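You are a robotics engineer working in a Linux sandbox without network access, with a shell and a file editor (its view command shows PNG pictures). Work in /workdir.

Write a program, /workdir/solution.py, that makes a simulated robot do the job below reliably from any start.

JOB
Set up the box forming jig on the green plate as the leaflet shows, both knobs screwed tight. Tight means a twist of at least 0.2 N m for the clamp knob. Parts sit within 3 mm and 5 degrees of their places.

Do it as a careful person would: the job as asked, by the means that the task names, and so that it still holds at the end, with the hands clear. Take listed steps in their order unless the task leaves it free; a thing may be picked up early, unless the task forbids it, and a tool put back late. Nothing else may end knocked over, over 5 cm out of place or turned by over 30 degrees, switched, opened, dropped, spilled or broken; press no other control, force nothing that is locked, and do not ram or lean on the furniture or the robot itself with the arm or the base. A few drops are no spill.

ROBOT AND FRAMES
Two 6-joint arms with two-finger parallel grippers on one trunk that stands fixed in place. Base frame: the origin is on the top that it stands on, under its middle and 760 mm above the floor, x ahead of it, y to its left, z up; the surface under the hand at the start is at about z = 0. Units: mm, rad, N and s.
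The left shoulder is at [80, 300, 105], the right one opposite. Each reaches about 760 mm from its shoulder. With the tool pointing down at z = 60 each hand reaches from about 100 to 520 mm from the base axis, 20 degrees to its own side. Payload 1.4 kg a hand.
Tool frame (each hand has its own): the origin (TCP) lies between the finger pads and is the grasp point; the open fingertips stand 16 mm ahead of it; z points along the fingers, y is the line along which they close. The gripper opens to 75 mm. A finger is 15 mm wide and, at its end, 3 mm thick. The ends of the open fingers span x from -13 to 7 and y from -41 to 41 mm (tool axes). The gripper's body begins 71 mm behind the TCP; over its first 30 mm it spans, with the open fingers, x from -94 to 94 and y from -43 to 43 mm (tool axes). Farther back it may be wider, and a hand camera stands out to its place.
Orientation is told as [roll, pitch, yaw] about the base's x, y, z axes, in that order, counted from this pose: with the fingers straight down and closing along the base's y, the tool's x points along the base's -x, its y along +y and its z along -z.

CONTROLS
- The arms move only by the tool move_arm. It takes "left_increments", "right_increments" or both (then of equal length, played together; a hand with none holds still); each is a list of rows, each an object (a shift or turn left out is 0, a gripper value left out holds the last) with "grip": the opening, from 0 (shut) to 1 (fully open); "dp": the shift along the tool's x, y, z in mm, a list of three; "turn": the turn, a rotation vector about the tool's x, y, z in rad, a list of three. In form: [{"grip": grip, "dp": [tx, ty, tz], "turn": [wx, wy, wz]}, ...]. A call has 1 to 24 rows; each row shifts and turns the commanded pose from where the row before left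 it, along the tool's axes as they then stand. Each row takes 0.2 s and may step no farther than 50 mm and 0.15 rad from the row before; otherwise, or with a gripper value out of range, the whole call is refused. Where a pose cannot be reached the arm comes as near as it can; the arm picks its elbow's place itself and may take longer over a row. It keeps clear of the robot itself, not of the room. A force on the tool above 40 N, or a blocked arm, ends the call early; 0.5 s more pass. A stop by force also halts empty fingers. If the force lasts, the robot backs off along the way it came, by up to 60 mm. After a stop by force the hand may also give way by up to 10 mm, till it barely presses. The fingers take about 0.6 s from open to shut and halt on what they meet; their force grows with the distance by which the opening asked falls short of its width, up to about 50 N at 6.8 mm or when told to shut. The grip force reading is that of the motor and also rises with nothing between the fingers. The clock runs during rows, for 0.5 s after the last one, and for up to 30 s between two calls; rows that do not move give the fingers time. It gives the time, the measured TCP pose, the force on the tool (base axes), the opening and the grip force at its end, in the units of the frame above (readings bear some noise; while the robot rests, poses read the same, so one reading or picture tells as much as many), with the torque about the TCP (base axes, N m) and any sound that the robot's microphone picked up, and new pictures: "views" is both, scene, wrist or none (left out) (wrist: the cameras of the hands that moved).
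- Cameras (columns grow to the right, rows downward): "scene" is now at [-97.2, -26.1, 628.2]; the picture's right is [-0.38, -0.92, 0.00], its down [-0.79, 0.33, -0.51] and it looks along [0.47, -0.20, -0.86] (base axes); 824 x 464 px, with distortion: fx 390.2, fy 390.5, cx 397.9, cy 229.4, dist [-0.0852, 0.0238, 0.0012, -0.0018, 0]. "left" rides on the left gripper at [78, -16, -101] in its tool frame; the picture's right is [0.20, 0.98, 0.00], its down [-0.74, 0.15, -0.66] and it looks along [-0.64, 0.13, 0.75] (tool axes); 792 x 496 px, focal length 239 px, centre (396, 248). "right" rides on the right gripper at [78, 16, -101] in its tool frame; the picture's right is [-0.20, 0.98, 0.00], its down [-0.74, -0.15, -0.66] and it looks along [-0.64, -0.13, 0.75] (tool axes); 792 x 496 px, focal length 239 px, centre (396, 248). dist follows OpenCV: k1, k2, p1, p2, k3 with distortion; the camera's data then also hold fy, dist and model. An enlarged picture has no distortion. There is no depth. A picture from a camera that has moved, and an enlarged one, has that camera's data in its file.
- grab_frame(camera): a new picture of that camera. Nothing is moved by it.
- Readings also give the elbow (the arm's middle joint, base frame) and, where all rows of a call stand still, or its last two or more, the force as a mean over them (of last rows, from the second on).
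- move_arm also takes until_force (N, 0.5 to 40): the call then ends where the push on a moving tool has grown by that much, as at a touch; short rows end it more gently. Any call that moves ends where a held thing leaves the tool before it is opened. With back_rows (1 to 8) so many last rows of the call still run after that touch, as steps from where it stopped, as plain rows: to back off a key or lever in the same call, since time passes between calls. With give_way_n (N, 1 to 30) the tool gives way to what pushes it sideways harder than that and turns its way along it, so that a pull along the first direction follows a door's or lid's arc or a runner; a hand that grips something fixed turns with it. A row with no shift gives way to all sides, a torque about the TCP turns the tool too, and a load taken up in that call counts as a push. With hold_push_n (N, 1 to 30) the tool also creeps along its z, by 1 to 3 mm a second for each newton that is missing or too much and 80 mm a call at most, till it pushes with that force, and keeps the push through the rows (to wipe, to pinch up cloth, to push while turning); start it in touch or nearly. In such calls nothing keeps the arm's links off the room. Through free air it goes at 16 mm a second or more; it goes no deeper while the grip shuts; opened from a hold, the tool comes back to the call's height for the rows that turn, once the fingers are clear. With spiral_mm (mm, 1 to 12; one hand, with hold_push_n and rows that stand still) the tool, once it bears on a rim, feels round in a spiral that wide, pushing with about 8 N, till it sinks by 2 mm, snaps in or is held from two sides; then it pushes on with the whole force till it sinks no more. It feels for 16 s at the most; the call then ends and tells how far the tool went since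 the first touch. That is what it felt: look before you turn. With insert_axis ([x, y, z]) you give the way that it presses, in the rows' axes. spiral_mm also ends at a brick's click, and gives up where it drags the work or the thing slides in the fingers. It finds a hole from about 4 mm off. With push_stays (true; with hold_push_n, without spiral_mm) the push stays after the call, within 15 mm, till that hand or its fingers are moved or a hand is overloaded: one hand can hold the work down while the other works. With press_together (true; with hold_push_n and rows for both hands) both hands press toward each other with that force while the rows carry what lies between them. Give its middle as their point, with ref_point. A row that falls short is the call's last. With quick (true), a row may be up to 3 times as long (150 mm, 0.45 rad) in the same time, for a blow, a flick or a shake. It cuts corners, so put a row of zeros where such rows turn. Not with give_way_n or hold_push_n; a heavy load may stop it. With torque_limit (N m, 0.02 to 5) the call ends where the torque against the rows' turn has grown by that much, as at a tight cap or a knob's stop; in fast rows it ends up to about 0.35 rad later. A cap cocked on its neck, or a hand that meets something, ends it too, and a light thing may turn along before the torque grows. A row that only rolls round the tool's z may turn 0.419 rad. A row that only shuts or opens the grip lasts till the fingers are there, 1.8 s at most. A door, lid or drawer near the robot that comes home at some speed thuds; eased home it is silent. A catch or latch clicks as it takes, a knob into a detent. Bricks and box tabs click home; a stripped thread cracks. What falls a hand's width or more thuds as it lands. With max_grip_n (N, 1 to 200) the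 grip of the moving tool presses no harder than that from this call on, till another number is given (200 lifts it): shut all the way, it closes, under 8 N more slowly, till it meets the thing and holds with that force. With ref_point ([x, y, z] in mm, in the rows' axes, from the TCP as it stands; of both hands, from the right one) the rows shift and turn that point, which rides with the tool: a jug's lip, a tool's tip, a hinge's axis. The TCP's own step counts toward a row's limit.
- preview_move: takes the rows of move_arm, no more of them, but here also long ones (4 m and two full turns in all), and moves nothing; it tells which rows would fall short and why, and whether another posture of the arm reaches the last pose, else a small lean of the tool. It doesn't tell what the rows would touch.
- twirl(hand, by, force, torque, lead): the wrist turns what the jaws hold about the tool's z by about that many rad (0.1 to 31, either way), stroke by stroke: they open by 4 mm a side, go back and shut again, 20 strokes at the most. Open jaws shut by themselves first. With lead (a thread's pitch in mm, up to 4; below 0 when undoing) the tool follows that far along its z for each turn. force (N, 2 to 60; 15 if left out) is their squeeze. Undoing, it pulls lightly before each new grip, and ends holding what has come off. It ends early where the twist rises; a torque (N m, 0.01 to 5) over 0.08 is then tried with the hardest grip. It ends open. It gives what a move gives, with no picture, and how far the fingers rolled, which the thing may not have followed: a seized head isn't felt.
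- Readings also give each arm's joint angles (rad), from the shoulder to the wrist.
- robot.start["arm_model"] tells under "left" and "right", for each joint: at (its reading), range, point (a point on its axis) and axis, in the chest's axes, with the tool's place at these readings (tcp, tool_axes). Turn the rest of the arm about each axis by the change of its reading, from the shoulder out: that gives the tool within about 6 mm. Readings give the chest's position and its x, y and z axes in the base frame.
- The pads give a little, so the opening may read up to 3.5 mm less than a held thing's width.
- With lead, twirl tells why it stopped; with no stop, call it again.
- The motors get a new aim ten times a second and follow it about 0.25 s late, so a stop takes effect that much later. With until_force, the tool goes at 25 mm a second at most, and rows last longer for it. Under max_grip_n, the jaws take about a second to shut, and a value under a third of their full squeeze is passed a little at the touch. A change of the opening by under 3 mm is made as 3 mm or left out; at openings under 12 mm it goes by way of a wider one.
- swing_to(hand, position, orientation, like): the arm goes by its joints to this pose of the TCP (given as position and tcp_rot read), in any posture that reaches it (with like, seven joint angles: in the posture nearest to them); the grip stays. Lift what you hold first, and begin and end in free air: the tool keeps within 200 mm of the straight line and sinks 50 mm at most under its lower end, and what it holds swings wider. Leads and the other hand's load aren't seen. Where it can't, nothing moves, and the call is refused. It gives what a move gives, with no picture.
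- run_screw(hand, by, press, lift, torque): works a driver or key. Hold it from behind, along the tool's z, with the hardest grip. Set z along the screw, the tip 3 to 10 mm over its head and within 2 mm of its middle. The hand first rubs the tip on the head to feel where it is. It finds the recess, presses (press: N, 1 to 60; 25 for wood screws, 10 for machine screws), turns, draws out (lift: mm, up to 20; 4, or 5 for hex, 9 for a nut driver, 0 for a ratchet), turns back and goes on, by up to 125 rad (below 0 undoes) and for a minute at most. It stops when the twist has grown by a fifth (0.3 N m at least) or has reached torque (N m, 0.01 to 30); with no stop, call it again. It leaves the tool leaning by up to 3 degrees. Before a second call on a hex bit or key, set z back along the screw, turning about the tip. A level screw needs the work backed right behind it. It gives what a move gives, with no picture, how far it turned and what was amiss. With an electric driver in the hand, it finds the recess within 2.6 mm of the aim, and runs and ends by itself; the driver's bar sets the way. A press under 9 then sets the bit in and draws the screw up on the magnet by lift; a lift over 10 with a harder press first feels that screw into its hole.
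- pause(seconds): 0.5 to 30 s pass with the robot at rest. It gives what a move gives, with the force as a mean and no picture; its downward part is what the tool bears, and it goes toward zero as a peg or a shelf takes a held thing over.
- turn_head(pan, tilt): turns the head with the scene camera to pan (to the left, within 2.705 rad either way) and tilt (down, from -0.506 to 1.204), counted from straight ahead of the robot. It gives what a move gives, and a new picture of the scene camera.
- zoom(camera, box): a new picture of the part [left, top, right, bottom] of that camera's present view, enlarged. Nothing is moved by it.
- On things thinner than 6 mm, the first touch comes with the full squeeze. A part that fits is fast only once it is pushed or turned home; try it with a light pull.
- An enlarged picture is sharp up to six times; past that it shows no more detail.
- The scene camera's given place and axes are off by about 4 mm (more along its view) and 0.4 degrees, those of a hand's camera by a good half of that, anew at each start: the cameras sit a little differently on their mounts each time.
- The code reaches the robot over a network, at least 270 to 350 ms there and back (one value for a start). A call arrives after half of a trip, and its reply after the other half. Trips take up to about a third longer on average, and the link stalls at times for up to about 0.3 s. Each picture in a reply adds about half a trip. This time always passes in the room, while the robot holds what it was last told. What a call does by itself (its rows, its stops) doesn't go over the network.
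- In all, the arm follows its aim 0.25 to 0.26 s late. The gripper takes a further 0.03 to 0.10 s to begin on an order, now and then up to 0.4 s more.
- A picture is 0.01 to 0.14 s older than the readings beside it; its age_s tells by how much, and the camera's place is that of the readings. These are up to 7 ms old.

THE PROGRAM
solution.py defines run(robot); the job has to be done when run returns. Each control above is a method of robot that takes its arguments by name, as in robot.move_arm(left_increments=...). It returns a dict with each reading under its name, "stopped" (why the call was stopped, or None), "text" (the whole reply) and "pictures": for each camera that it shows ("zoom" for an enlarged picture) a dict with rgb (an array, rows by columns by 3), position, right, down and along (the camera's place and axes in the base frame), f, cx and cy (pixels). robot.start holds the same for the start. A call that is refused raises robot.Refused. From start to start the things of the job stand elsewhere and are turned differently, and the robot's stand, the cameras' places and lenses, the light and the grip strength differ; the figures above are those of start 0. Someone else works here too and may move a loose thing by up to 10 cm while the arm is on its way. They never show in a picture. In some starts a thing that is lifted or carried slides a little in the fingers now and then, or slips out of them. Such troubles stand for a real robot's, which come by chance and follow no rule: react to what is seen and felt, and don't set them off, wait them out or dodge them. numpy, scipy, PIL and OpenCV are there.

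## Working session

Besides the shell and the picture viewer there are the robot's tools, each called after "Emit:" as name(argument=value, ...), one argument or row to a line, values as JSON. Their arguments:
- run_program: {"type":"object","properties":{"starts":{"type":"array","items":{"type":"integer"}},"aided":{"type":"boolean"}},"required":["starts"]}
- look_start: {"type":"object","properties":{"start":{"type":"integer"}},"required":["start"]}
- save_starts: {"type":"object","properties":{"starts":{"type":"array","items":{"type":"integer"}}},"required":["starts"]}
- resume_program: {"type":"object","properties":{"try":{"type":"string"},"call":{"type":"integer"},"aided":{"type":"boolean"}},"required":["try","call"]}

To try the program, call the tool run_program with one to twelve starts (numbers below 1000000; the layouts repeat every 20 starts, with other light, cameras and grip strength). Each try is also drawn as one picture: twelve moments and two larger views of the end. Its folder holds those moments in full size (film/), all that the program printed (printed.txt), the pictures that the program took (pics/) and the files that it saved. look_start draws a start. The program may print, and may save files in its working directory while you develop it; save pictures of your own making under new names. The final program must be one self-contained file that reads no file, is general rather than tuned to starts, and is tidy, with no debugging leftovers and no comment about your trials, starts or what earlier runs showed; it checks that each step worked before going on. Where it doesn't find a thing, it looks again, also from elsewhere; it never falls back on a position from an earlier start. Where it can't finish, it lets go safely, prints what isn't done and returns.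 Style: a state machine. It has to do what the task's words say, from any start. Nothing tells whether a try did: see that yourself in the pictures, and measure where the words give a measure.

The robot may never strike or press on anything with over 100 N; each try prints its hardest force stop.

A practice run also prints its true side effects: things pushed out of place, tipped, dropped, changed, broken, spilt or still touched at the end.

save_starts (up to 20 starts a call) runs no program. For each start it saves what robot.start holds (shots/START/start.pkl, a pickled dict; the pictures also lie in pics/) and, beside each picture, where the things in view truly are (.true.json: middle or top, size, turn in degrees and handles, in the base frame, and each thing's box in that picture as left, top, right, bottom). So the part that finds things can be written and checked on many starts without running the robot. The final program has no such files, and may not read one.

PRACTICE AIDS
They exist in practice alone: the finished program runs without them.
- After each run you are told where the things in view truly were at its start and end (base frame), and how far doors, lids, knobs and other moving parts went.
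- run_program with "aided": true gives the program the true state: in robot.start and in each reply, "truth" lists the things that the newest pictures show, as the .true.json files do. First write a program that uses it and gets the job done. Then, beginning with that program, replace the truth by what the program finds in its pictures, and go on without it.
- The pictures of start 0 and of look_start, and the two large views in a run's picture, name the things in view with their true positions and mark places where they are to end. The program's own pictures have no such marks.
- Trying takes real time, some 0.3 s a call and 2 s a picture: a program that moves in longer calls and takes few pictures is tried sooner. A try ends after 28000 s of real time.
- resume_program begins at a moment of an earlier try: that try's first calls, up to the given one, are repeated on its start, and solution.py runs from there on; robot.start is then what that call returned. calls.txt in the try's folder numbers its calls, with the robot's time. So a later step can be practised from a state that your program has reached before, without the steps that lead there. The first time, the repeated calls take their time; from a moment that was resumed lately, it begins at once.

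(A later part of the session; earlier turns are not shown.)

Emit:
run_program(
  starts=[95,92,76,78,79,97,61,68],
)

```text
start 95: the program ran to its end; ended at 1514 s after 727 calls; force stops 0; side effects: none; picture: runs/021_start95/film.png
truly, at the start (base frame, mm): jig plate middle [290.0, -155.0, 19.0], turned -90.0 degrees; corner block middle [202.0, 129.0, 23.0], turned 38.0 degrees; corner block middle [220.0, 49.0, 23.0], turned -90.0 degrees; corner block middle [280.0, 107.0, 23.0], turned -6.0 degrees; corner block middle [286.0, 49.0, 23.0], turned -90.0 degrees; side fence middle [344.0, 85.0, 20.0], turned -90.0 degrees; side fence middle [397.0, 85.0, 20.0], turned -90.0 degrees; former block middle [306.0, -396.0, 33.0], turned -91.0 degrees; creasing stick middle [213.0, -447.0, 59.0], turned -90.0 degrees; front wall middle [392.0, 258.0, 20.0], turned to 13.0 degrees (shut 90.0, open 0.0); front wall middle [372.0, 312.0, 14.0], turned to -0.0 degrees (shut 90.0, open 0.0); box blank middle [442.0, 318.0, 16.0], turned -130.0 degrees; far front hook tab middle [405.0, 250.0, 12.0], turned to -0.0 degrees (shut 90.0, open 0.0); near lid corner tab middle [387.0, 260.0, 4.0], turned to 0.0 degrees (shut 90.0, open 0.0); near lid corner tab middle [393.0, 249.0, 3.0], turned to 0.0 degrees (shut 90.0, open 0.0); near front hook tab middle [314.0, 328.0, 30.0], turned to 36.0 degrees (shut 90.0, open 0.0)
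truly, at the end (base frame, mm): jig plate middle [290.0, -155.0, 19.0], turned -90.0 degrees; corner block middle [342.0, -68.0, 23.0], turned 1.0 degrees; corner block middle [343.0, -241.0, 23.0], turned -90.0 degrees; corner block middle [238.0, -68.0, 23.0], turned 90.0 degrees; corner block middle [238.0, -242.0, 23.0], turned 180.0 degrees; side fence middle [218.0, -156.0, 20.0], turned -90.0 degrees; side fence middle [361.0, -155.0, 20.0], turned -90.0 degrees; former block middle [290.0, -155.0, 33.0], turned -90.0 degrees; creasing stick middle [291.0, -279.0, 59.0], turned -138.0 degrees; clamp knob middle [361.0, -155.0, 42.0], turned 21.0 degrees; clamp knob middle [219.0, -155.0, 42.0], turned -69.0 degrees; yellow t-shirt middle [78.0, 594.0, 32.0], its own corners (two of the hem, then the upper outer ends) [[-1.0, 589.0, 1.0], [71.0, 599.0, 1.0], [127.0, 496.0, 1.0], [23.0, 671.0, 1.0]], the middle of its top edge [161.0, 572.0, 5.0], 20% lying open; mobile phone middle [361.0, -528.0, 5.0], turned -93.0 degrees; far lid corner tab middle [251.0, 425.0, 1.0], turned to 0.0 degrees (shut 90.0, open 0.0); far lid corner tab middle [280.0, 441.0, 5.0], turned to 0.0 degrees (shut 90.0, open 0.0); far lid corner tab middle [269.0, 431.0, 4.0], turned to 0.0 degrees (shut 90.0, open 0.0)
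truly, parts that move: front wall turns from 90 (shut) to 0 (open) degrees: 13 at the start, 13 to 13 on the way, 13 at the end; front wall turns from 90 (shut) to 0 (open) degrees: -0 at the start, -0 to -0 on the way, -0 at the end; far front hook tab turns from 90 (shut) to 0 (open) degrees: -0 at the start, -0 to 20 on the way, 20 at the end; near lid corner tab turns from 90 (shut) to 0 (open) degrees: 0 at the start, 0 to 0 on the way, 0 at the end; near lid corner tab turns from 90 (shut) to 0 (open) degrees: 0 at the start, 0 to 0 on the way, 0 at the end; near front hook tab turns from 90 (shut) to 0 (open) degrees: 36 at the start, -0 to 36 on the way, 36 at the end; near lid side flap turns from 90 (shut) to 0 (open) degrees: 88.7 at the start, 22 to 88.7 on the way, 88.7 at the end; far lid side flap turns from 90 (shut) to 0 (open) degrees: 88.7 at the start, -0 to 88.7 on the way, 88.7 at the end
Setback in state grip: the part has left the right hand
Setback in state grip: the right hand does not reach its aim
Setback in state grip: the right hand does not reach its aim
Setback in state grip: the right hand does not reach its aim
Setback in state grip: the right hand does not reach its aim
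Setback in state grip: the right hand does not reach its aim
Setback in state grip: the right hand does not reach its aim
Setback in state grip: the right hand does not reach its aim
The jig is set up.

start 92: the program ran to its end; ended at 890 s after 474 calls; force stops 0; side effects: none; picture: runs/021_start92/film.png
truly, at the start (base frame, mm): jig plate middle [290.0, -155.0, 19.0], turned -90.0 degrees; corner block middle [220.0, 121.0, 23.0], turned -90.0 degrees; corner block middle [220.0, 49.0, 23.0], turned -90.0 degrees; corner block middle [286.0, 121.0, 23.0], turned 0.0 degrees; corner block middle [286.0, 49.0, 23.0], turned -90.0 degrees; side fence middle [344.0, 85.0, 20.0], turned -90.0 degrees; side fence middle [397.0, 85.0, 20.0], turned -90.0 degrees; former block middle [397.0, -461.0, 34.0], turned 149.0 degrees; creasing stick middle [213.0, -447.0, 59.0], turned -90.0 degrees; clamp knob middle [213.0, -341.0, 19.0], turned -90.0 degrees; front wall middle [392.0, 258.0, 20.0], turned to 13.0 degrees (shut 90.0, open 0.0); front wall middle [372.0, 312.0, 14.0], turned to -0.0 degrees (shut 90.0, open 0.0); box blank middle [442.0, 318.0, 16.0], turned -130.0 degrees; far front hook tab middle [405.0, 250.0, 12.0], turned to -0.0 degrees (shut 90.0, open 0.0); near lid corner tab middle [387.0, 260.0, 4.0], turned to 0.0 degrees (shut 90.0, open 0.0); near lid corner tab middle [393.0, 249.0, 3.0], turned to 0.0 degrees (shut 90.0, open 0.0)
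truly, at the end (base frame, mm): jig plate middle [290.0, -155.0, 19.0], turned -90.0 degrees; corner block middle [342.0, -67.0, 23.0], turned 0.0 degrees; corner block middle [343.0, -242.0, 23.0], turned -90.0 degrees; corner block middle [238.0, -68.0, 23.0], turned 90.0 degrees; corner block middle [238.0, -241.0, 23.0], turned -180.0 degrees; side fence middle [219.0, -156.0, 20.0], turned -90.0 degrees; side fence middle [361.0, -155.0, 20.0], turned -90.0 degrees; former block middle [291.0, -155.0, 33.0], turned -90.0 degrees; creasing stick middle [291.0, -278.0, 59.0], turned -116.0 degrees; clamp knob middle [219.0, -155.0, 42.0], turned -37.0 degrees; clamp knob middle [361.0, -155.0, 42.0], turned -69.0 degrees; yellow t-shirt middle [78.0, 594.0, 32.0], its own corners (two of the hem, then the upper outer ends) [[-1.0, 589.0, 1.0], [71.0, 599.0, 1.0], [127.0, 496.0, 1.0], [23.0, 671.0, 1.0]], the middle of its top edge [161.0, 572.0, 5.0], 20% lying open; far lid corner tab middle [251.0, 425.0, 1.0], turned to 0.0 degrees (shut 90.0, open 0.0); far lid corner tab middle [280.0, 441.0, 5.0], turned to 0.0 degrees (shut 90.0, open 0.0); far lid corner tab middle [269.0, 431.0, 4.0], turned to 0.0 degrees (shut 90.0, open 0.0); near end wall middle [321.0, 469.0, 14.0], turned to -0.0 degrees (shut 90.0, open 0.0)
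truly, parts that move: front wall turns from 90 (shut) to 0 (open) degrees: 13 at the start, 13 to 13 on the way, 13 at the end; front wall turns from 90 (shut) to 0 (open) degrees: -0 at the start, -0 to -0 on the way, -0 at the end; far front hook tab turns from 90 (shut) to 0 (open) degrees: -0 at the start, -0 to 20 on the way, 20 at the end; near lid corner tab turns from 90 (shut) to 0 (open) degrees: 0 at the start, 0 to 0 on the way, 0 at the end; near lid corner tab turns from 90 (shut) to 0 (open) degrees: 0 at the start, 0 to 0 on the way, 0 at the end; far lid side flap turns from 90 (shut) to 0 (open) degrees: 88.7 at the start, 88.7 to 88.7 on the way, 88.7 at the end; box lid turns from 0 (shut) to 150 (open) degrees: 2.5 at the start, 2.5 to 2.5 on the way, 2.5 at the end; far lid corner tab turns from 90 (shut) to 0 (open) degrees: 0 at the start, 0 to 0 on the way, 0 at the end
The jig is set up.

start 76: the program ran to its end; ended at 986 s after 528 calls; force stops 0; side effects: none; picture: runs/021_start76/film.png
truly, at the start (base frame, mm): jig plate middle [290.0, -155.0, 19.0], turned -90.0 degrees; corner block middle [210.0, 154.0, 23.0], turned -141.0 degrees; corner block middle [217.0, 47.0, 23.0], turned -90.0 degrees; corner block middle [283.0, 119.0, 23.0], turned 0.0 degrees; corner block middle [283.0, 47.0, 23.0], turned -90.0 degrees; side fence middle [341.0, 83.0, 20.0], turned -90.0 degrees; side fence middle [394.0, 84.0, 20.0], turned -90.0 degrees; former block middle [333.0, -395.0, 33.0], turned 0.0 degrees; creasing stick middle [213.0, -447.0, 59.0], turned -90.0 degrees; clamp knob middle [213.0, -341.0, 19.0], turned -90.0 degrees; front wall middle [392.0, 258.0, 20.0], turned to 13.0 degrees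 (shut 90.0, open 0.0); front wall middle [372.0, 312.0, 14.0], turned to -0.0 degrees (shut 90.0, open 0.0); box blank middle [442.0, 318.0, 16.0], turned -130.0 degrees; far front hook tab middle [405.0, 250.0, 12.0], turned to -0.0 degrees (shut 90.0, open 0.0); near lid corner tab middle [387.0, 260.0, 4.0], turned to 0.0 degrees (shut 90.0, open 0.0); near lid corner tab middle [393.0, 249.0, 3.0], turned to 0.0 degrees (shut 90.0, open 0.0)
truly, at the end (base frame, mm): jig plate middle [290.0, -155.0, 19.0], turned -90.0 degrees; corner block middle [239.0, -68.0, 23.0], turned 90.0 degrees; corner block middle [342.0, -242.0, 23.0], turned -90.0 degrees; corner block middle [238.0, -242.0, 23.0], turned 180.0 degrees; corner block middle [341.0, -68.0, 23.0], turned 0.0 degrees; side fence middle [219.0, -154.0, 20.0], turned -90.0 degrees; side fence middle [361.0, -155.0, 20.0], turned -90.0 degrees; former block middle [290.0, -153.0, 33.0], turned 90.0 degrees; creasing stick middle [290.0, -277.0, 59.0], turned -44.0 degrees; clamp knob middle [219.0, -155.0, 42.0], turned -21.0 degrees; clamp knob middle [361.0, -155.0, 42.0], turned -73.0 degrees; yellow t-shirt middle [78.0, 594.0, 32.0], its own corners (two of the hem, then the upper outer ends) [[-1.0, 589.0, 1.0], [71.0, 599.0, 1.0], [127.0, 496.0, 1.0], [23.0, 671.0, 1.0]], the middle of its top edge [161.0, 572.0, 5.0], 20% lying open; far lid corner tab middle [251.0, 425.0, 1.0], turned to 0.0 degrees (shut 90.0, open 0.0); far lid corner tab middle [280.0, 441.0, 5.0], turned to 0.0 degrees (shut 90.0, open 0.0); far lid corner tab middle [269.0, 431.0, 4.0], turned to 0.0 degrees (shut 90.0, open 0.0); near end wall middle [321.0, 469.0, 14.0], turned to -0.0 degrees (shut 90.0, open 0.0)
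truly, parts that move: front wall turns from 90 (shut) to 0 (open) degrees: 13 at the start, 13 to 13 on the way, 13 at the end; front wall turns from 90 (shut) to 0 (open) degrees: -0 at the start, -0 to -0 on the way, -0 at the end; far front hook tab turns from 90 (shut) to 0 (open) degrees: -0 at the start, -0 to 20 on the way, 20 at the end; near lid corner tab turns from 90 (shut) to 0 (open) degrees: 0 at the start, 0 to 0 on the way, 0 at the end; near lid corner tab turns from 90 (shut) to 0 (open) degrees: 0 at the start, 0 to 0 on the way, 0 at the end; far lid side flap turns from 90 (shut) to 0 (open) degrees: 88.7 at the start, 0 to 88.7 on the way, 88.7 at the end; far lid corner tab turns from 90 (shut) to 0 (open) degrees: 0 at the start, 0 to 0 on the way, 0 at the end; near end wall turns from 90 (shut) to 0 (open) degrees: -0 at the start, -0 to -0 on the way, -0 at the end
The jig is set up.

start 78: the program ran to its end; ended at 1286 s after 725 calls; force stops 0; side effects: none; picture: runs/021_start78/film.png
truly, at the start (base frame, mm): jig plate middle [290.0, -155.0, 19.0], turned -90.0 degrees; corner block middle [192.0, 137.0, 23.0], turned 24.0 degrees; corner block middle [197.0, 33.0, 23.0], turned 51.0 degrees; corner block middle [277.0, 151.0, 23.0], turned 117.0 degrees; corner block middle [286.0, 49.0, 23.0], turned -90.0 degrees; side fence middle [344.0, 85.0, 20.0], turned -90.0 degrees; side fence middle [397.0, 85.0, 20.0], turned -90.0 degrees; former block middle [413.0, -448.0, 34.0], turned -28.0 degrees; creasing stick middle [213.0, -447.0, 59.0], turned -90.0 degrees; clamp knob middle [213.0, -341.0, 19.0], turned -90.0 degrees; front wall middle [392.0, 258.0, 20.0], turned to 13.0 degrees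 (shut 90.0, open 0.0); front wall middle [372.0, 312.0, 14.0], turned to -0.0 degrees (shut 90.0, open 0.0); box blank middle [442.0, 318.0, 16.0], turned -130.0 degrees; near lid corner tab middle [393.0, 249.0, 3.0], turned to 0.0 degrees (shut 90.0, open 0.0); near front hook tab middle [314.0, 328.0, 30.0], turned to 36.0 degrees (shut 90.0, open 0.0); near lid corner tab middle [384.0, 245.0, 2.0], turned to 0.0 degrees (shut 90.0, open 0.0)
truly, at the end (base frame, mm): jig plate middle [290.0, -155.0, 19.0], turned -90.0 degrees; corner block middle [341.0, -68.0, 23.0], turned -1.0 degrees; corner block middle [342.0, -242.0, 23.0], turned -88.0 degrees; corner block middle [238.0, -68.0, 23.0], turned 89.0 degrees; corner block middle [237.0, -242.0, 23.0], turned 180.0 degrees; side fence middle [218.0, -156.0, 20.0], turned -90.0 degrees; side fence middle [361.0, -154.0, 20.0], turned -90.0 degrees; former block middle [291.0, -157.0, 33.0], turned 90.0 degrees; creasing stick middle [289.0, -278.0, 59.0], turned 90.0 degrees; clamp knob middle [219.0, -155.0, 42.0], turned -36.0 degrees; clamp knob middle [361.0, -155.0, 42.0], turned 86.0 degrees; yellow t-shirt middle [78.0, 594.0, 32.0], its own corners (two of the hem, then the upper outer ends) [[-1.0, 589.0, 1.0], [71.0, 599.0, 1.0], [127.0, 496.0, 1.0], [23.0, 671.0, 1.0]], the middle of its top edge [161.0, 572.0, 5.0], 20% lying open; far lid corner tab middle [251.0, 425.0, 1.0], turned to 0.0 degrees (shut 90.0, open 0.0); far lid corner tab middle [280.0, 441.0, 5.0], turned to 0.0 degrees (shut 90.0, open 0.0); far lid corner tab middle [269.0, 431.0, 4.0], turned to 0.0 degrees (shut 90.0, open 0.0); near end wall middle [321.0, 469.0, 14.0], turned to -0.0 degrees (shut 90.0, open 0.0)
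truly, parts that move: front wall turns from 90 (shut) to 0 (open) degrees: 13 at the start, 13 to 13 on the way, 13 at the end; front wall turns from 90 (shut) to 0 (open) degrees: -0 at the start, -0 to -0 on the way, -0 at the end; near lid corner tab turns from 90 (shut) to 0 (open) degrees: 0 at the start, 0 to 0 on the way, 0 at the end; near front hook tab turns from 90 (shut) to 0 (open) degrees: 36 at the start, -0 to 36 on the way, 36 at the end; near lid corner tab turns from 90 (shut) to 0 (open) degrees: 0 at the start, 0 to 0 on the way, 0 at the end; near lid side flap turns from 90 (shut) to 0 (open) degrees: 88.7 at the start, 22 to 88.7 on the way, 88.7 at the end; far lid side flap turns from 90 (shut) to 0 (open) degrees: 88.7 at the start, 88.7 to 88.7 on the way, 88.7 at the end; far lid corner tab turns from 90 (shut) to 0 (open) degrees: 0 at the start, 0 to 0 on the way, 0 at the end
Setback in state release: the stick is not where it was put
The jig is set up.

start 79: the program ran to its end; ended at 928 s after 484 calls; force stops 0; side effects: none; picture: runs/021_start79/film.png
truly, at the start (base frame, mm): jig plate middle [290.0, -155.0, 19.0], turned -90.0 degrees; corner block middle [223.0, 135.0, 23.0], turned -70.0 degrees; corner block middle [220.0, 49.0, 23.0], turned -90.0 degrees; corner block middle [286.0, 121.0, 23.0], turned 0.0 degrees; corner block middle [286.0, 49.0, 23.0], turned -90.0 degrees; side fence middle [344.0, 85.0, 20.0], turned -90.0 degrees; side fence middle [397.0, 85.0, 20.0], turned -90.0 degrees; former block middle [340.0, -455.0, 34.0], turned -141.0 degrees; creasing stick middle [206.0, -451.0, 59.0], turned -91.0 degrees; clamp knob middle [208.0, -345.0, 19.0], turned -91.0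 degrees; front wall middle [392.0, 258.0, 20.0], turned to 13.0 degrees (shut 90.0, open 0.0); front wall middle [372.0, 312.0, 14.0], turned to -0.0 degrees (shut 90.0, open 0.0); box blank middle [442.0, 318.0, 16.0], turned -130.0 degrees; far front hook tab middle [405.0, 250.0, 12.0], turned to -0.0 degrees (shut 90.0, open 0.0); near lid corner tab middle [387.0, 260.0, 4.0], turned to 0.0 degrees (shut 90.0, open 0.0); near lid corner tab middle [393.0, 249.0, 3.0], turned to 0.0 degrees (shut 90.0, open 0.0)
truly, at the end (base frame, mm): jig plate middle [290.0, -155.0, 19.0], turned -90.0 degrees; corner block middle [342.0, -68.0, 23.0], turned 0.0 degrees; corner block middle [342.0, -242.0, 23.0], turned -91.0 degrees; corner block middle [238.0, -68.0, 23.0], turned 90.0 degrees; corner block middle [237.0, -242.0, 23.0], turned -180.0 degrees; side fence middle [220.0, -154.0, 20.0], turned -90.0 degrees; side fence middle [362.0, -155.0, 20.0], turned -90.0 degrees; former block middle [290.0, -154.0, 33.0], turned -90.0 degrees; creasing stick middle [290.0, -277.0, 59.0], turned -31.0 degrees; clamp knob middle [219.0, -155.0, 42.0], turned -44.0 degrees; clamp knob middle [361.0, -155.0, 42.0], turned -68.0 degrees; yellow t-shirt middle [78.0, 594.0, 32.0], its own corners (two of the hem, then the upper outer ends) [[-1.0, 589.0, 1.0], [71.0, 599.0, 1.0], [127.0, 496.0, 1.0], [23.0, 671.0, 1.0]], the middle of its top edge [161.0, 572.0, 5.0], 20% lying open; mobile phone middle [361.0, -528.0, 5.0], turned -93.0 degrees; far lid corner tab middle [251.0, 425.0, 1.0], turned to 0.0 degrees (shut 90.0, open 0.0); far lid corner tab middle [280.0, 441.0, 5.0], turned to 0.0 degrees (shut 90.0, open 0.0); far lid corner tab middle [269.0, 431.0, 4.0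], turned to 0.0 degrees (shut 90.0, open 0.0)
truly, parts that move: front wall turns from 90 (shut) to 0 (open) degrees: 13 at the start, 13 to 13 on the way, 13 at the end; front wall turns from 90 (shut) to 0 (open) degrees: -0 at the start, -0 to -0 on the way, -0 at the end; far front hook tab turns from 90 (shut) to 0 (open) degrees: -0 at the start, -0 to 20 on the way, 20 at the end; near lid corner tab turns from 90 (shut) to 0 (open) degrees: 0 at the start, 0 to 0 on the way, 0 at the end; near lid corner tab turns from 90 (shut) to 0 (open) degrees: 0 at the start, 0 to 0 on the way, 0 at the end; near lid side flap turns from 90 (shut) to 0 (open) degrees: 88.7 at the start, 88.7 to 88.7 on the way, 88.7 at the end; far lid side flap turns from 90 (shut) to 0 (open) degrees: 88.7 at the start, 88.7 to 88.7 on the way, 88.7 at the end; far lid corner tab turns from 90 (shut) to 0 (open) degrees: 0 at the start, 0 to 0 on the way, 0 at the end
The jig is set up.

start 97: the program ran to its end; ended at 1001 s after 514 calls; force stops 0; side effects: none; picture: runs/021_start97/film.png
truly, at the start (base frame, mm): jig plate middle [290.0, -55.0, 19.0], turned -90.0 degrees; corner block middle [220.0, 221.0, 23.0], turned -90.0 degrees; corner block middle [220.0, 149.0, 23.0], turned -90.0 degrees; corner block middle [286.0, 221.0, 23.0], turned 0.0 degrees; corner block middle [286.0, 149.0, 23.0], turned -90.0 degrees; side fence middle [344.0, 185.0, 20.0], turned -90.0 degrees; side fence middle [397.0, 185.0, 20.0], turned -90.0 degrees; former block middle [362.0, -338.0, 34.0], turned 108.0 degrees; creasing stick middle [213.0, -347.0, 59.0], turned -90.0 degrees; clamp knob middle [177.0, -228.0, 14.0], turned 87.0 degrees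; clamp knob middle [253.0, -311.0, 19.0], turned 94.0 degrees; front wall middle [392.0, 358.0, 20.0], turned to 13.0 degrees (shut 90.0, open 0.0); far front hook tab middle [476.0, 292.0, 26.0], turned to 20.0 degrees (shut 90.0, open 0.0); near lid corner tab middle [393.0, 349.0, 3.0], turned to 0.0 degrees (shut 90.0, open 0.0); near lid corner tab middle [384.0, 345.0, 2.0], turned to 0.0 degrees (shut 90.0, open 0.0); near lid corner tab middle [387.0, 360.0, 4.0], turned to 0.0 degrees (shut 90.0, open 0.0)
truly, at the end (base frame, mm): jig plate middle [290.0, -55.0, 19.0], turned -90.0 degrees; corner block middle [343.0, -143.0, 23.0], turned -90.0 degrees; corner block middle [342.0, 32.0, 23.0], turned 0.0 degrees; corner block middle [238.0, 32.0, 23.0], turned 90.0 degrees; corner block middle [239.0, -142.0, 23.0], turned 180.0 degrees; side fence middle [219.0, -56.0, 20.0], turned -90.0 degrees; side fence middle [362.0, -55.0, 20.0], turned -90.0 degrees; former block middle [290.0, -54.0, 33.0], turned 90.0 degrees; creasing stick middle [291.0, -178.0, 59.0], turned -47.0 degrees; clamp knob middle [361.0, -55.0, 42.0], turned 125.0 degrees; clamp knob middle [219.0, -55.0, 42.0], turned 161.0 degrees; yellow t-shirt middle [78.0, 694.0, 32.0], its own corners (two of the hem, then the upper outer ends) [[-1.0, 689.0, 1.0], [71.0, 699.0, 1.0], [127.0, 596.0, 1.0], [23.0, 771.0, 1.0]], the middle of its top edge [161.0, 672.0, 5.0], 20% lying open; far lid corner tab middle [251.0, 525.0, 1.0], turned to 0.0 degrees (shut 90.0, open 0.0); far lid corner tab middle [269.0, 531.0, 4.0], turned to 0.0 degrees (shut 90.0, open 0.0); near front hook tab middle [266.0, 516.0, 13.0], turned to -0.0 degrees (shut 90.0, open 0.0); far lid corner tab middle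 [280.0, 541.0, 5.0], turned to 0.0 degrees (shut 90.0, open 0.0)
truly, parts that move: front wall turns from 90 (shut) to 0 (open) degrees: 13 at the start, 13 to 13 on the way, 13 at the end; far front hook tab turns from 90 (shut) to 0 (open) degrees: 20 at the start, -0 to 20 on the way, 20 at the end; near lid corner tab turns from 90 (shut) to 0 (open) degrees: 0 at the start, 0 to 0 on the way, 0 at the end; near lid corner tab turns from 90 (shut) to 0 (open) degrees: 0 at the start, 0 to 0 on the way, 0 at the end; near lid corner tab turns from 90 (shut) to 0 (open) degrees: 0 at the start, 0 to 0 on the way, 0 at the end; far lid side flap turns from 90 (shut) to 0 (open) degrees: 88.7 at the start, -0 to 88.7 on the way, -0 at the end; near lid side flap turns from 90 (shut) to 0 (open) degrees: 88.7 at the start, 88.7 to 88.7 on the way, 88.7 at the end; far lid corner tab turns from 90 (shut) to 0 (open) degrees: 0 at the start, 0 to 0 on the way, 0 at the end
The jig is set up.

start 61: the program ran to its end; ended at 933 s after 483 calls; force stops 0; side effects: none; picture: runs/021_start61/film.png
truly, at the start (base frame, mm): jig plate middle [290.0, -55.0, 19.0], turned -90.0 degrees; corner block middle [187.0, 241.0, 23.0], turned -76.0 degrees; corner block middle [194.0, 126.0, 23.0], turned -121.0 degrees; corner block middle [293.0, 248.0, 23.0], turned 175.0 degrees; corner block middle [286.0, 149.0, 23.0], turned -90.0 degrees; side fence middle [344.0, 185.0, 20.0], turned -90.0 degrees; side fence middle [397.0, 185.0, 20.0], turned -90.0 degrees; former block middle [362.0, -360.0, 34.0], turned 116.0 degrees; creasing stick middle [213.0, -347.0, 59.0], turned -90.0 degrees; clamp knob middle [213.0, -241.0, 19.0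], turned -90.0 degrees; clamp knob middle [242.0, -289.0, 19.0], turned 123.0 degrees; front wall middle [392.0, 358.0, 20.0], turned to 13.0 degrees (shut 90.0, open 0.0); far front hook tab middle [405.0, 350.0, 12.0], turned to -0.0 degrees (shut 90.0, open 0.0); far front hook tab middle [476.0, 292.0, 26.0], turned to 20.0 degrees (shut 90.0, open 0.0); near lid corner tab middle [393.0, 349.0, 3.0], turned to 0.0 degrees (shut 90.0, open 0.0); near lid corner tab middle [384.0, 345.0, 2.0], turned to 0.0 degrees (shut 90.0, open 0.0)
truly, at the end (base frame, mm): jig plate middle [290.0, -55.0, 19.0], turned -90.0 degrees; corner block middle [238.0, -142.0, 23.0], turned -180.0 degrees; corner block middle [342.0, -142.0, 23.0], turned -91.0 degrees; corner block middle [238.0, 32.0, 23.0], turned 90.0 degrees; corner block middle [341.0, 32.0, 23.0], turned 1.0 degrees; side fence middle [219.0, -56.0, 20.0], turned -90.0 degrees; side fence middle [362.0, -56.0, 20.0], turned -90.0 degrees; former block middle [290.0, -53.0, 33.0], turned -90.0 degrees; creasing stick middle [291.0, -179.0, 59.0], turned -131.0 degrees; clamp knob middle [219.0, -55.0, 42.0], turned 50.0 degrees; clamp knob middle [361.0, -55.0, 42.0], turned 164.0 degrees; far lid corner tab middle [251.0, 525.0, 1.0], turned to 0.0 degrees (shut 90.0, open 0.0); far lid corner tab middle [269.0, 531.0, 4.0], turned to 0.0 degrees (shut 90.0, open 0.0); near front hook tab middle [266.0, 516.0, 13.0], turned to -0.0 degrees (shut 90.0, open 0.0); far lid corner tab middle [280.0, 541.0, 5.0], turned to 0.0 degrees (shut 90.0, open 0.0); far lid corner tab middle [256.0, 509.0, 2.0], turned to -0.0 degrees (shut 90.0, open 0.0)
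truly, parts that move: front wall turns from 90 (shut) to 0 (open) degrees: 13 at the start, 13 to 13 on the way, 13 at the end; far front hook tab turns from 90 (shut) to 0 (open) degrees: -0 at the start, -0 to -0 on the way, -0 at the end; far front hook tab turns from 90 (shut) to 0 (open) degrees: 20 at the start, 20 to 20 on the way, 20 at the end; near lid corner tab turns from 90 (shut) to 0 (open) degrees: 0 at the start, 0 to 0 on the way, 0 at the end; near lid corner tab turns from 90 (shut) to 0 (open) degrees: 0 at the start, 0 to 0 on the way, 0 at the end; far lid side flap turns from 90 (shut) to 0 (open) degrees: 88.7 at the start, -0 to 88.7 on the way, 88.7 at the end; near lid side flap turns from 90 (shut) to 0 (open) degrees: 88.7 at the start, 88.7 to 88.7 on the way, 88.7 at the end; far lid corner tab turns from 90 (shut) to 0 (open) degrees: 0 at the start, 0 to 0 on the way, 0 at the end
The jig is set up.

start 68: the program ran to its end; ended at 884 s after 469 calls; force stops 0; side effects: none; picture: runs/021_start68/film.png
truly, at the start (base frame, mm): jig plate middle [290.0, -205.0, 19.0], turned -90.0 degrees; corner block middle [182.0, 74.0, 21.0], turned -100.0 degrees; corner block middle [220.0, -1.0, 23.0], turned -90.0 degrees; corner block middle [286.0, 71.0, 23.0], turned 0.0 degrees; corner block middle [286.0, -1.0, 23.0], turned -90.0 degrees; side fence middle [344.0, 35.0, 20.0], turned -90.0 degrees; side fence middle [397.0, 35.0, 20.0], turned -90.0 degrees; former block middle [396.0, -452.0, 33.0], turned -147.0 degrees; creasing stick middle [213.0, -497.0, 59.0], turned -90.0 degrees; clamp knob middle [213.0, -391.0, 19.0], turned -90.0 degrees; clamp knob middle [213.0, -443.0, 19.0], turned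 -90.0 degrees; near end wall middle [358.0, 338.0, 29.0], turned to 32.0 degrees (shut 90.0, open 0.0); box blank middle [427.0, 319.0, 15.0], turned -134.0 degrees; box blank middle [394.0, 332.0, 14.0], turned -140.0 degrees; front wall middle [372.0, 262.0, 14.0], turned to -0.0 degrees (shut 90.0, open 0.0); box blank middle [442.0, 268.0, 16.0], turned -130.0 degrees
truly, at the end (base frame, mm): jig plate middle [290.0, -205.0, 19.0], turned -90.0 degrees; corner block middle [239.0, -118.0, 23.0], turned 90.0 degrees; corner block middle [342.0, -118.0, 23.0], turned 0.0 degrees; corner block middle [238.0, -292.0, 23.0], turned -180.0 degrees; corner block middle [342.0, -292.0, 23.0], turned -90.0 degrees; side fence middle [361.0, -204.0, 20.0], turned -90.0 degrees; side fence middle [219.0, -204.0, 20.0], turned -90.0 degrees; former block middle [290.0, -204.0, 33.0], turned 90.0 degrees; creasing stick middle [291.0, -329.0, 59.0], turned 50.0 degrees; clamp knob middle [219.0, -205.0, 42.0], turned -38.0 degrees; clamp knob middle [361.0, -205.0, 42.0], turned -51.0 degrees; yellow t-shirt middle [78.0, 544.0, 32.0], its own corners (two of the hem, then the upper outer ends) [[-1.0, 539.0, 1.0], [71.0, 549.0, 1.0], [127.0, 446.0, 1.0], [23.0, 621.0, 1.0]], the middle of its top edge [161.0, 522.0, 5.0], 20% lying open; mobile phone middle [361.0, -578.0, 5.0], turned -93.0 degrees; jig former board middle [310.0, -445.0, 14.0], turned -90.0 degrees; near end wall middle [321.0, 419.0, 14.0], turned to -0.0 degrees (shut 90.0, open 0.0); far lid corner tab middle [280.0, 391.0, 5.0], turned to 0.0 degrees (shut 90.0, open 0.0)
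truly, parts that move: near end wall turns from 90 (shut) to 0 (open) degrees: 32 at the start, -0 to 32 on the way, -0 at the end; front wall turns from 90 (shut) to 0 (open) degrees: -0 at the start, -0 to 13 on the way, 13 at the end; far lid corner tab turns from 90 (shut) to 0 (open) degrees: 0 at the start, 0 to 0 on the way, 0 at the end; far front hook tab turns from 90 (shut) to 0 (open) degrees: 20 at the start, 20 to 20 on the way, 20 at the end; near lid corner tab turns from 90 (shut) to 0 (open) degrees: 0 at the start, 0 to 0 on the way, 0 at the end; near lid corner tab turns from 90 (shut) to 0 (open) degrees: 0 at the start, 0 to 0 on the way, 0 at the end; near lid corner tab turns from 90 (shut) to 0 (open) degrees: 0 at the start, 0 to 0 on the way, 0 at the end; far back hook tab turns from 90 (shut) to 0 (open) degrees: 0 at the start, 0 to 0 on the way, 0 at the end
The jig is set up.
```

```bash
cd /workdir && cp -r src src_v021 && F='s/ C \[[^]]*\]//; s/plate \[[^]]*\] [-0-9.]* | former[^|]*| stick[^|]*//'; awk '/^== knob/{n++} /^== former/{exit} n>1' runs/021_start95/log.txt | grep -v '^#\|seated' | sed "$F" | uniq -s 8 -w 40 | cut -c1-150 | head -48; echo; awk '/^== former/{f=1} f' runs/021_start78/log.txt | grep -v 'seated' | sed "$F" | cut -c1-170 | head -70
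```

```text
== knob right cost 34.9 w 26 steep 21 from [ 184.5 -355.9   15.2] to [ 288.6 -153.    21.7] STAGE 6.5s
  v313 0.8s plate 0.77/160 focus 0.62/180 at [ 183.8 -353.6   15.7] tilt 90.0 
  = knob right cost 33.0 w 26 steep 18 from [ 183.8 -353.6   15.7] to [ 288.6 -153.    21.7] STAGE 7.4s
  v316 0.8s plate 0.77/156 focus 0.62/180 at [ 184.  -353.3   15.1] tilt 90.0 
   #318 move_arm {'right hand out of reach, approached as far as the arm can': "row 3 (row 3: the arm would meet the robot's bo
   #325 move_arm stopped in row 3 (right hand): the held thing left the tool; the commanded pose is now the measured one
!! Setback in state grip: the part has left the right hand
  s332 9.6s | knob [ 181. -344.   18.] t90 q0.46 
== knob right cost 35.3 w 26 steep 17 from [ 180.8 -344.2   18.4] to [ 287.5 -153.7   21.7] STAGE 6.7s
  v336 0.8s plate 0.81/123 focus 0.60/180 at [ 183.6 -347.8    8.9] tilt 90.0 
  = knob right cost 41.6 w 26 steep 16 from [ 183.6 -347.8    8.9] to [ 287.5 -153.7   21.7] STAGE 7.3s
  v339 0.8s plate 0.80/144 focus 0.58/184 at [ 184.  -347.7    7.6] tilt 90.0 
   #341 move_arm {'right hand out of reach, approached as far as the arm can': "row 1 (row 1: the arm would meet the robot's bo
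!! Setback in state grip: the right hand does not reach its aim
  s353 9.8s | knob [ 180. -345.   19.] t90 q0.48 
== knob right cost 35.8 w 26 steep 18 from [ 180.4 -345.3   18.8] to [ 286.9 -154.9   21.7] STAGE 6.6s
  v357 0.8s plate 0.78/138 focus 0.60/179 at [ 183.3 -348.4    9.4] tilt 90.0 
  = knob right cost 44.1 w 26 steep 16 from [ 183.3 -348.4    9.4] to [ 286.9 -154.9   21.7] STAGE 7.2s
  v360 0.7s plate 0.80/144 focus 0.58/180 at [ 183.7 -348.7    7.7] tilt 90.0 
   #362 move_arm {'right hand out of reach, approached as far as the arm can': "row 1 (row 1: the arm would meet the robot's bo
!! Setback in state grip: the right hand does not reach its aim
  s374 9.4s | knob [ 181. -346.   19.] t90 q0.44 
== knob right cost 35.7 w 26 steep 17 from [ 180.5 -346.1   18.8] to [ 286.7 -155.8   21.7] STAGE 5.8s
  v378 0.6s plate 0.79/140 focus 0.61/180 at [ 183.4 -349.5    9.2] tilt 90.0 
  = knob right cost 46.5 w 26 steep 16 from [ 183.4 -349.5    9.2] to [ 286.7 -155.8   21.7] STAGE 6.3s
  v382 0.6s plate 0.80/143 focus 0.58/183 at [ 183.7 -349.2    7.8] tilt 90.0 
   #384 move_arm {'right hand out of reach, approached as far as the arm can': "row 1 (row 1: the arm would meet the robot's bo
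!! Setback in state grip: the right hand does not reach its aim
  s396 9.0s | knob [ 181. -347.   19.] t90 q0.49 
== knob right cost 35.3 w 26 steep 18 from [ 180.8 -346.9   18.6] to [ 286.7 -156.4   21.7] STAGE 6.3s
  v400 0.7s plate 0.77/141 focus 0.61/179 at [ 183.6 -349.7    9. ] tilt 90.0 
  = knob right cost 50.1 w 26 steep 16 from [ 183.6 -349.7    9. ] to [ 286.7 -156.4   21.7] STAGE 6.9s
  v406 0.7s plate 0.80/143 focus 0.60/179 at [ 183.8 -349.7    8. ] tilt 90.0 
   #408 move_arm {'right hand out of reach, approached as far as the arm can': "row 2 (row 2: the arm would meet the robot's bo
!! Setback in state grip: the right hand does not reach its aim
  s420 9.4s | knob [ 181. -347.   19.] t90 q0.46 
== knob right cost 35.7 w 26 steep 18 from [ 180.8 -347.3   19. ] to [ 286.7 -157.    21.7] STAGE 5.4s
  v424 0.7s plate 0.79/134 focus 0.57/180 at [ 182.7 -350.6   13.8] tilt 90.0 
  = knob right cost 35.9 w 26 steep 24 from [ 182.7 -350.6   13.8] to [ 286.7 -157.    21.7] STAGE 6.9s
  v427 0.8s plate 0.76/136 focus 0.65/167 at [ 182.9 -350.3   13.4] tilt 90.0 
   #429 move_arm {'right hand out of reach, approached as far as the arm can': "row 1 (row 1: the arm would meet the robot's bo
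!! Setback in state grip: the right hand does not reach its aim
  s441 9.7s | knob [ 181. -347.   20.] t90 q0.48 
== knob right cost 36.5 w 26 steep 30 from [ 180.8 -347.3   19.8] to [ 287.1 -158.1   26.5] STAGE 6.1s
  v445 0.7s plate 0.80/136 focus 0.62/133 at [ 182.6 -349.4   20.8] tilt 90.0 
  = knob right cost 35.3 w 26 steep 31 from [ 182.6 -349.4   20.8] to [ 287.1 -158.1   26.5] STAGE 6.9s
  v448 0.7s plate 0.81/143 focus 0.64/131 at [ 182.7 -349.6   20.7] tilt 90.0 
!! Setback in state grip: the right hand does not reach its aim

== former right cost 0.8 w 20 steep 15 from [ 412.4 -447.     7.9] to [ 290.7 -153.3    8. ] slot 0.2s
#448 t=928 approach
  v451 0.3s plate 0.00/0 focus 0.80/119 at [ 413.2 -448.3    8.8] tilt 2.0 
  = former right cost 0.5 w 20 steep 16 from [ 413.2 -448.3    8.8] to [ 290.7 -153.3    8. ] slot 0.6s
#451 t=934 grip
  v453 0.2s plate 0.00/0 focus 0.79/117 at [ 413.2 -448.8    8.6] tilt 2.0 
#457 t=944 carry
#459 t=951 aim
  v460 0.4s plate 0.65/4 held 0.72/110 slip [-0.5  0.6 -0.1 -0.2  0.2  0. ] off [ 0.  -4.1 41.7 -1.7 -0.6 -0. ] 
  v463 0.4s plate 0.52/4 held 0.73/110 slip [-0.6  0.5 -0.1 -0.2  0.1  0. ] off [ 0.4 -0.5 34.2  0.1  0.2 -0.4] 
#463 t=954 insert
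  v467 0.4s plate 0.59/2 held 0.78/107 slip [ 1.   0.3 -0.7 -0.2  0.1  0.2] off [-1.1 -1.2  4.4 -0.1  0.1  0. ] 
  v469 0.4s plate 0.11/10 held 0.77/110 slip [-0.4  0.5 -0.2 -0.2  0.3  0.1] off [-0.3  0.7  5.4 -0.2 -0.   0.1] 
  v471 0.4s plate 0.12/10 held 0.78/110 slip [-0.4  0.5 -0.2 -0.2  0.2  0.1] off [-0.2  0.6  5.4  0.  -0.   0.2] 
  height -1.0 [-0.8, 0.2, -0.4]
#472 t=967 release
  v475 0.5s plate 0.63/9 focus 0.83/110 at [ 291.8 -154.6    6.9] tilt 0.5 seat [ 1.1 -1.3 -1.1  0.3 -0.4  0.1] 
#475 t=970 choose
== stick right cost 0.7 w 21 steep 16 from [ 214.2 -447.     7.1] to [ 290.2 -276.9    8. ] slot 0.3s
#475 t=970 approach
  v479 0.7s plate 0.64/155 focus 0.68/160 at [ 221.4 -445.     9.4] tilt 0.0 
  = stick right cost 0.5 w 21 steep 15 from [ 221.4 -445.     9.4] to [ 290.2 -276.9    8. ] slot 1.1s
#479 t=977 grip
  v483 0.6s plate 0.62/141 focus 0.67/160 at [ 222.9 -445.     8.5] tilt 0.0 
#488 t=990 carry
#489 t=993 aim
  v491 0.5s plate 0.64/123 held 0.77/76 slip [-0.7  0.1  0.5 -0.2  5.   0.2] off [-6.7  6.7 40.7  4.   3.6 -0. ] 
  v495 0.6s plate 0.80/123 held 0.74/77 slip [-0.5  0.1  0.3 -0.2  4.8  0.2] off [ 0.1 -0.6 29.2 -0.1 -0.2  0. ] 
#495 t=997 insert
  height 24.0 [-1.9, -0.2, 12.5]
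#497 t=1002 retry
#501 t=1007 aim
  v503 0.5s plate 0.64/119 held 0.75/78 slip [-0.3  0.3 -0.4  0.4  5.7 -0.4] off [-3.8  2.  31.2  0.4  1.7  0.5] 
  v509 0.5s plate 0.70/119 held 0.74/80 slip [-0.4  0.3 -0.3  0.4  5.9 -0.4] off [-0.8  0.9 28.3  0.2  0.1 -0. ] 
#509 t=1013 insert
  height 22.8 [-2.7, -2.4, 10.8]
#511 t=1018 retry
#514 t=1022 aim
  v516 0.5s plate 0.57/109 held 0.74/81 slip [-0.2  0.7 -1.4  1.1  8.5 -1.5] off [-6.8  3.4 28.5  1.3  3.3  0.8] 
  v523 0.5s plate 0.53/118 held 0.73/81 slip [-0.3  0.6 -1.7  0.9  9.3 -1.3] off [-2.8  1.5 29.3  0.7  0.7 -0. ] 
  v527 0.6s plate 0.54/119 held 0.72/81 slip [-0.4  0.5 -1.8  0.6 10.5 -1. ] off [-2.2  1.3 28.8  1.   0.4 -0.2] 
  v531 0.6s plate 0.59/118 held 0.72/83 slip [-0.5  0.5 -1.7  0.6 10.6 -1. ] off [-1.7 -0.8 27.8 -0.2  0.1  0. ] 
#531 t=1038 insert
  height 23.9 [-1.5, -0.8, 11.1]
#533 t=1043 retry
#536 t=1047 aim
  v538 0.6s plate 0.51/118 held 0.69/83 slip [-0.2  0.8 -2.3  1.1 10.8 -1.8] off [-2.5  1.7 29.8 -0.2  1.2  0.5] 
  v543 0.5s plate 0.54/119 held 0.69/84 slip [-0.4  0.7 -2.   1.  11.7 -1.7] off [-0.2 -0.7 28.5  0.7  0.3 -0.1] 
#543 t=1052 insert
  height 21.7 [-2.1, -1.1, 10.4]
#545 t=1057 retry
#549 t=1062 aim
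  v551 0.6s plate 0.77/69 held 0.73/86 slip [-2.5 -0.   5.9  0.3 30.  -0.6] off [-16.1  18.5  29.2  14.1  12.2  -0.1] 
  v559 0.6s plate 0.84/79 held 0.74/96 slip [-5.  -0.3  7.6  0.2 32.7 -0.2] off [ 0.9  0.5 29.   2.   1.5 -0.4] 
  v563 0.5s plate 0.83/74 held 0.70/96 slip [-3.2 -0.1  7.2  0.3 30.8 -0.5] off [ 2.2 -1.4 27.8 -1.5 -1.2  0.2] 
  v567 0.5s plate 0.84/77 held 0.73/95 slip [-3.9 -0.2  7.   0.2 31.8 -0.3] off [ 1.2  1.3 29.5  0.6  0.4 -0.3] 
#567 t=1079 insert
  height 15.2 [-0.8, -1.6, 10.6]
#570 t=1087 retry
#574 t=1092 aim
  v576 0.6s plate 0.80/59 held 0.64/92 slip [-1.7  0.1  5.6  0.2 38.6 -0.6] off [-7.   9.4 30.5  4.8  4.9  0.3] 
  v581 0.5s plate 0.81/56 held 0.68/97 slip [-4.3  0.1  5.5  0.2 40.3 -0.6] off [-1.2  1.1 30.6  1.1  1.1  0.2] 
  v585 0.5s plate 0.63/68 held 0.60/92 slip [-4.4  0.2  0.4  0.6 27.1 -1.3] off [ 11.3 -11.8  33.9 -10.   -8.8   0.2] 
  v589 0.6s plate 0.38/122 held 0.46/77 slip [ 0.3 -0.4 -1.1  1.3  2.7 -1.1] off [ 22.1 -22.9  35.7 -18.  -16.5  -0.4] LOW plate:0.38/122
  v593 0.7s plate 0.70/67 held 0.59/84 slip [ 0.7  0.2  1.2  0.4 27.1 -1. ] off [-26.   30.5  34.1  18.   16.9   0.5] 
#596 t=1116 insert
  height -2.8 [-0.8, 1.3, 1.9]
#599 t=1121 release
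  v603 0.5s plate 0.80/100 focus 0.19/164 at [ 290.2 -276.9    8. ] tilt 0.0 seat [ 0. -0. -0. -0. -0. -0.] LOW stick:0.19/164
!! Setback in state release: the stick is not where it was put
```

```bash
cd /workdir; ls; wc -l src/*; cat build.sh; ls runs | tail -30
```

```text
build.sh
dev
out
pics
runs
shots
solution.py
src
src_v018
src_v021
start0
   118 src/a_geom.py
   289 src/b_shapes.py
   330 src/c_fit.py
   116 src/d_arm.py
   172 src/e_motion.py
   191 src/f_find.py
   140 src/g_plan.py
   288 src/h_bench.py
   358 src/i_job.py
  2002 total
#!/bin/bash
# build.sh [run call [experiment]]   |   build.sh final
cd /workdir
if [ "$1" = final ]; then cat src/[a-z]_*.py > solution.py; exit; fi
{ cat src/[a-z]_*.py dev/dev.py
  if [ -n "$2" ]; then echo "RESUME = ('$1', $2)"; else echo "RESUME = None"; fi
  if [ -n "$3" ]; then echo "EXPERIMENT = True"; cat dev/$3.py; else echo "EXPERIMENT = False"; fi
} > solution.py
017_start44
017_start47
017_start48
017_start50
017_start57
018_start42
018_start43
018_start44
018_start47
018_start50
018_start51
018_start53
018_start57
019_start44
020_start44
020_start65
020_start66
020_start69
020_start72
020_start74
020_start75
020_start77
021_start61
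021_start68
021_start76
021_start78
021_start79
021_start92
021_start95
021_start97
```

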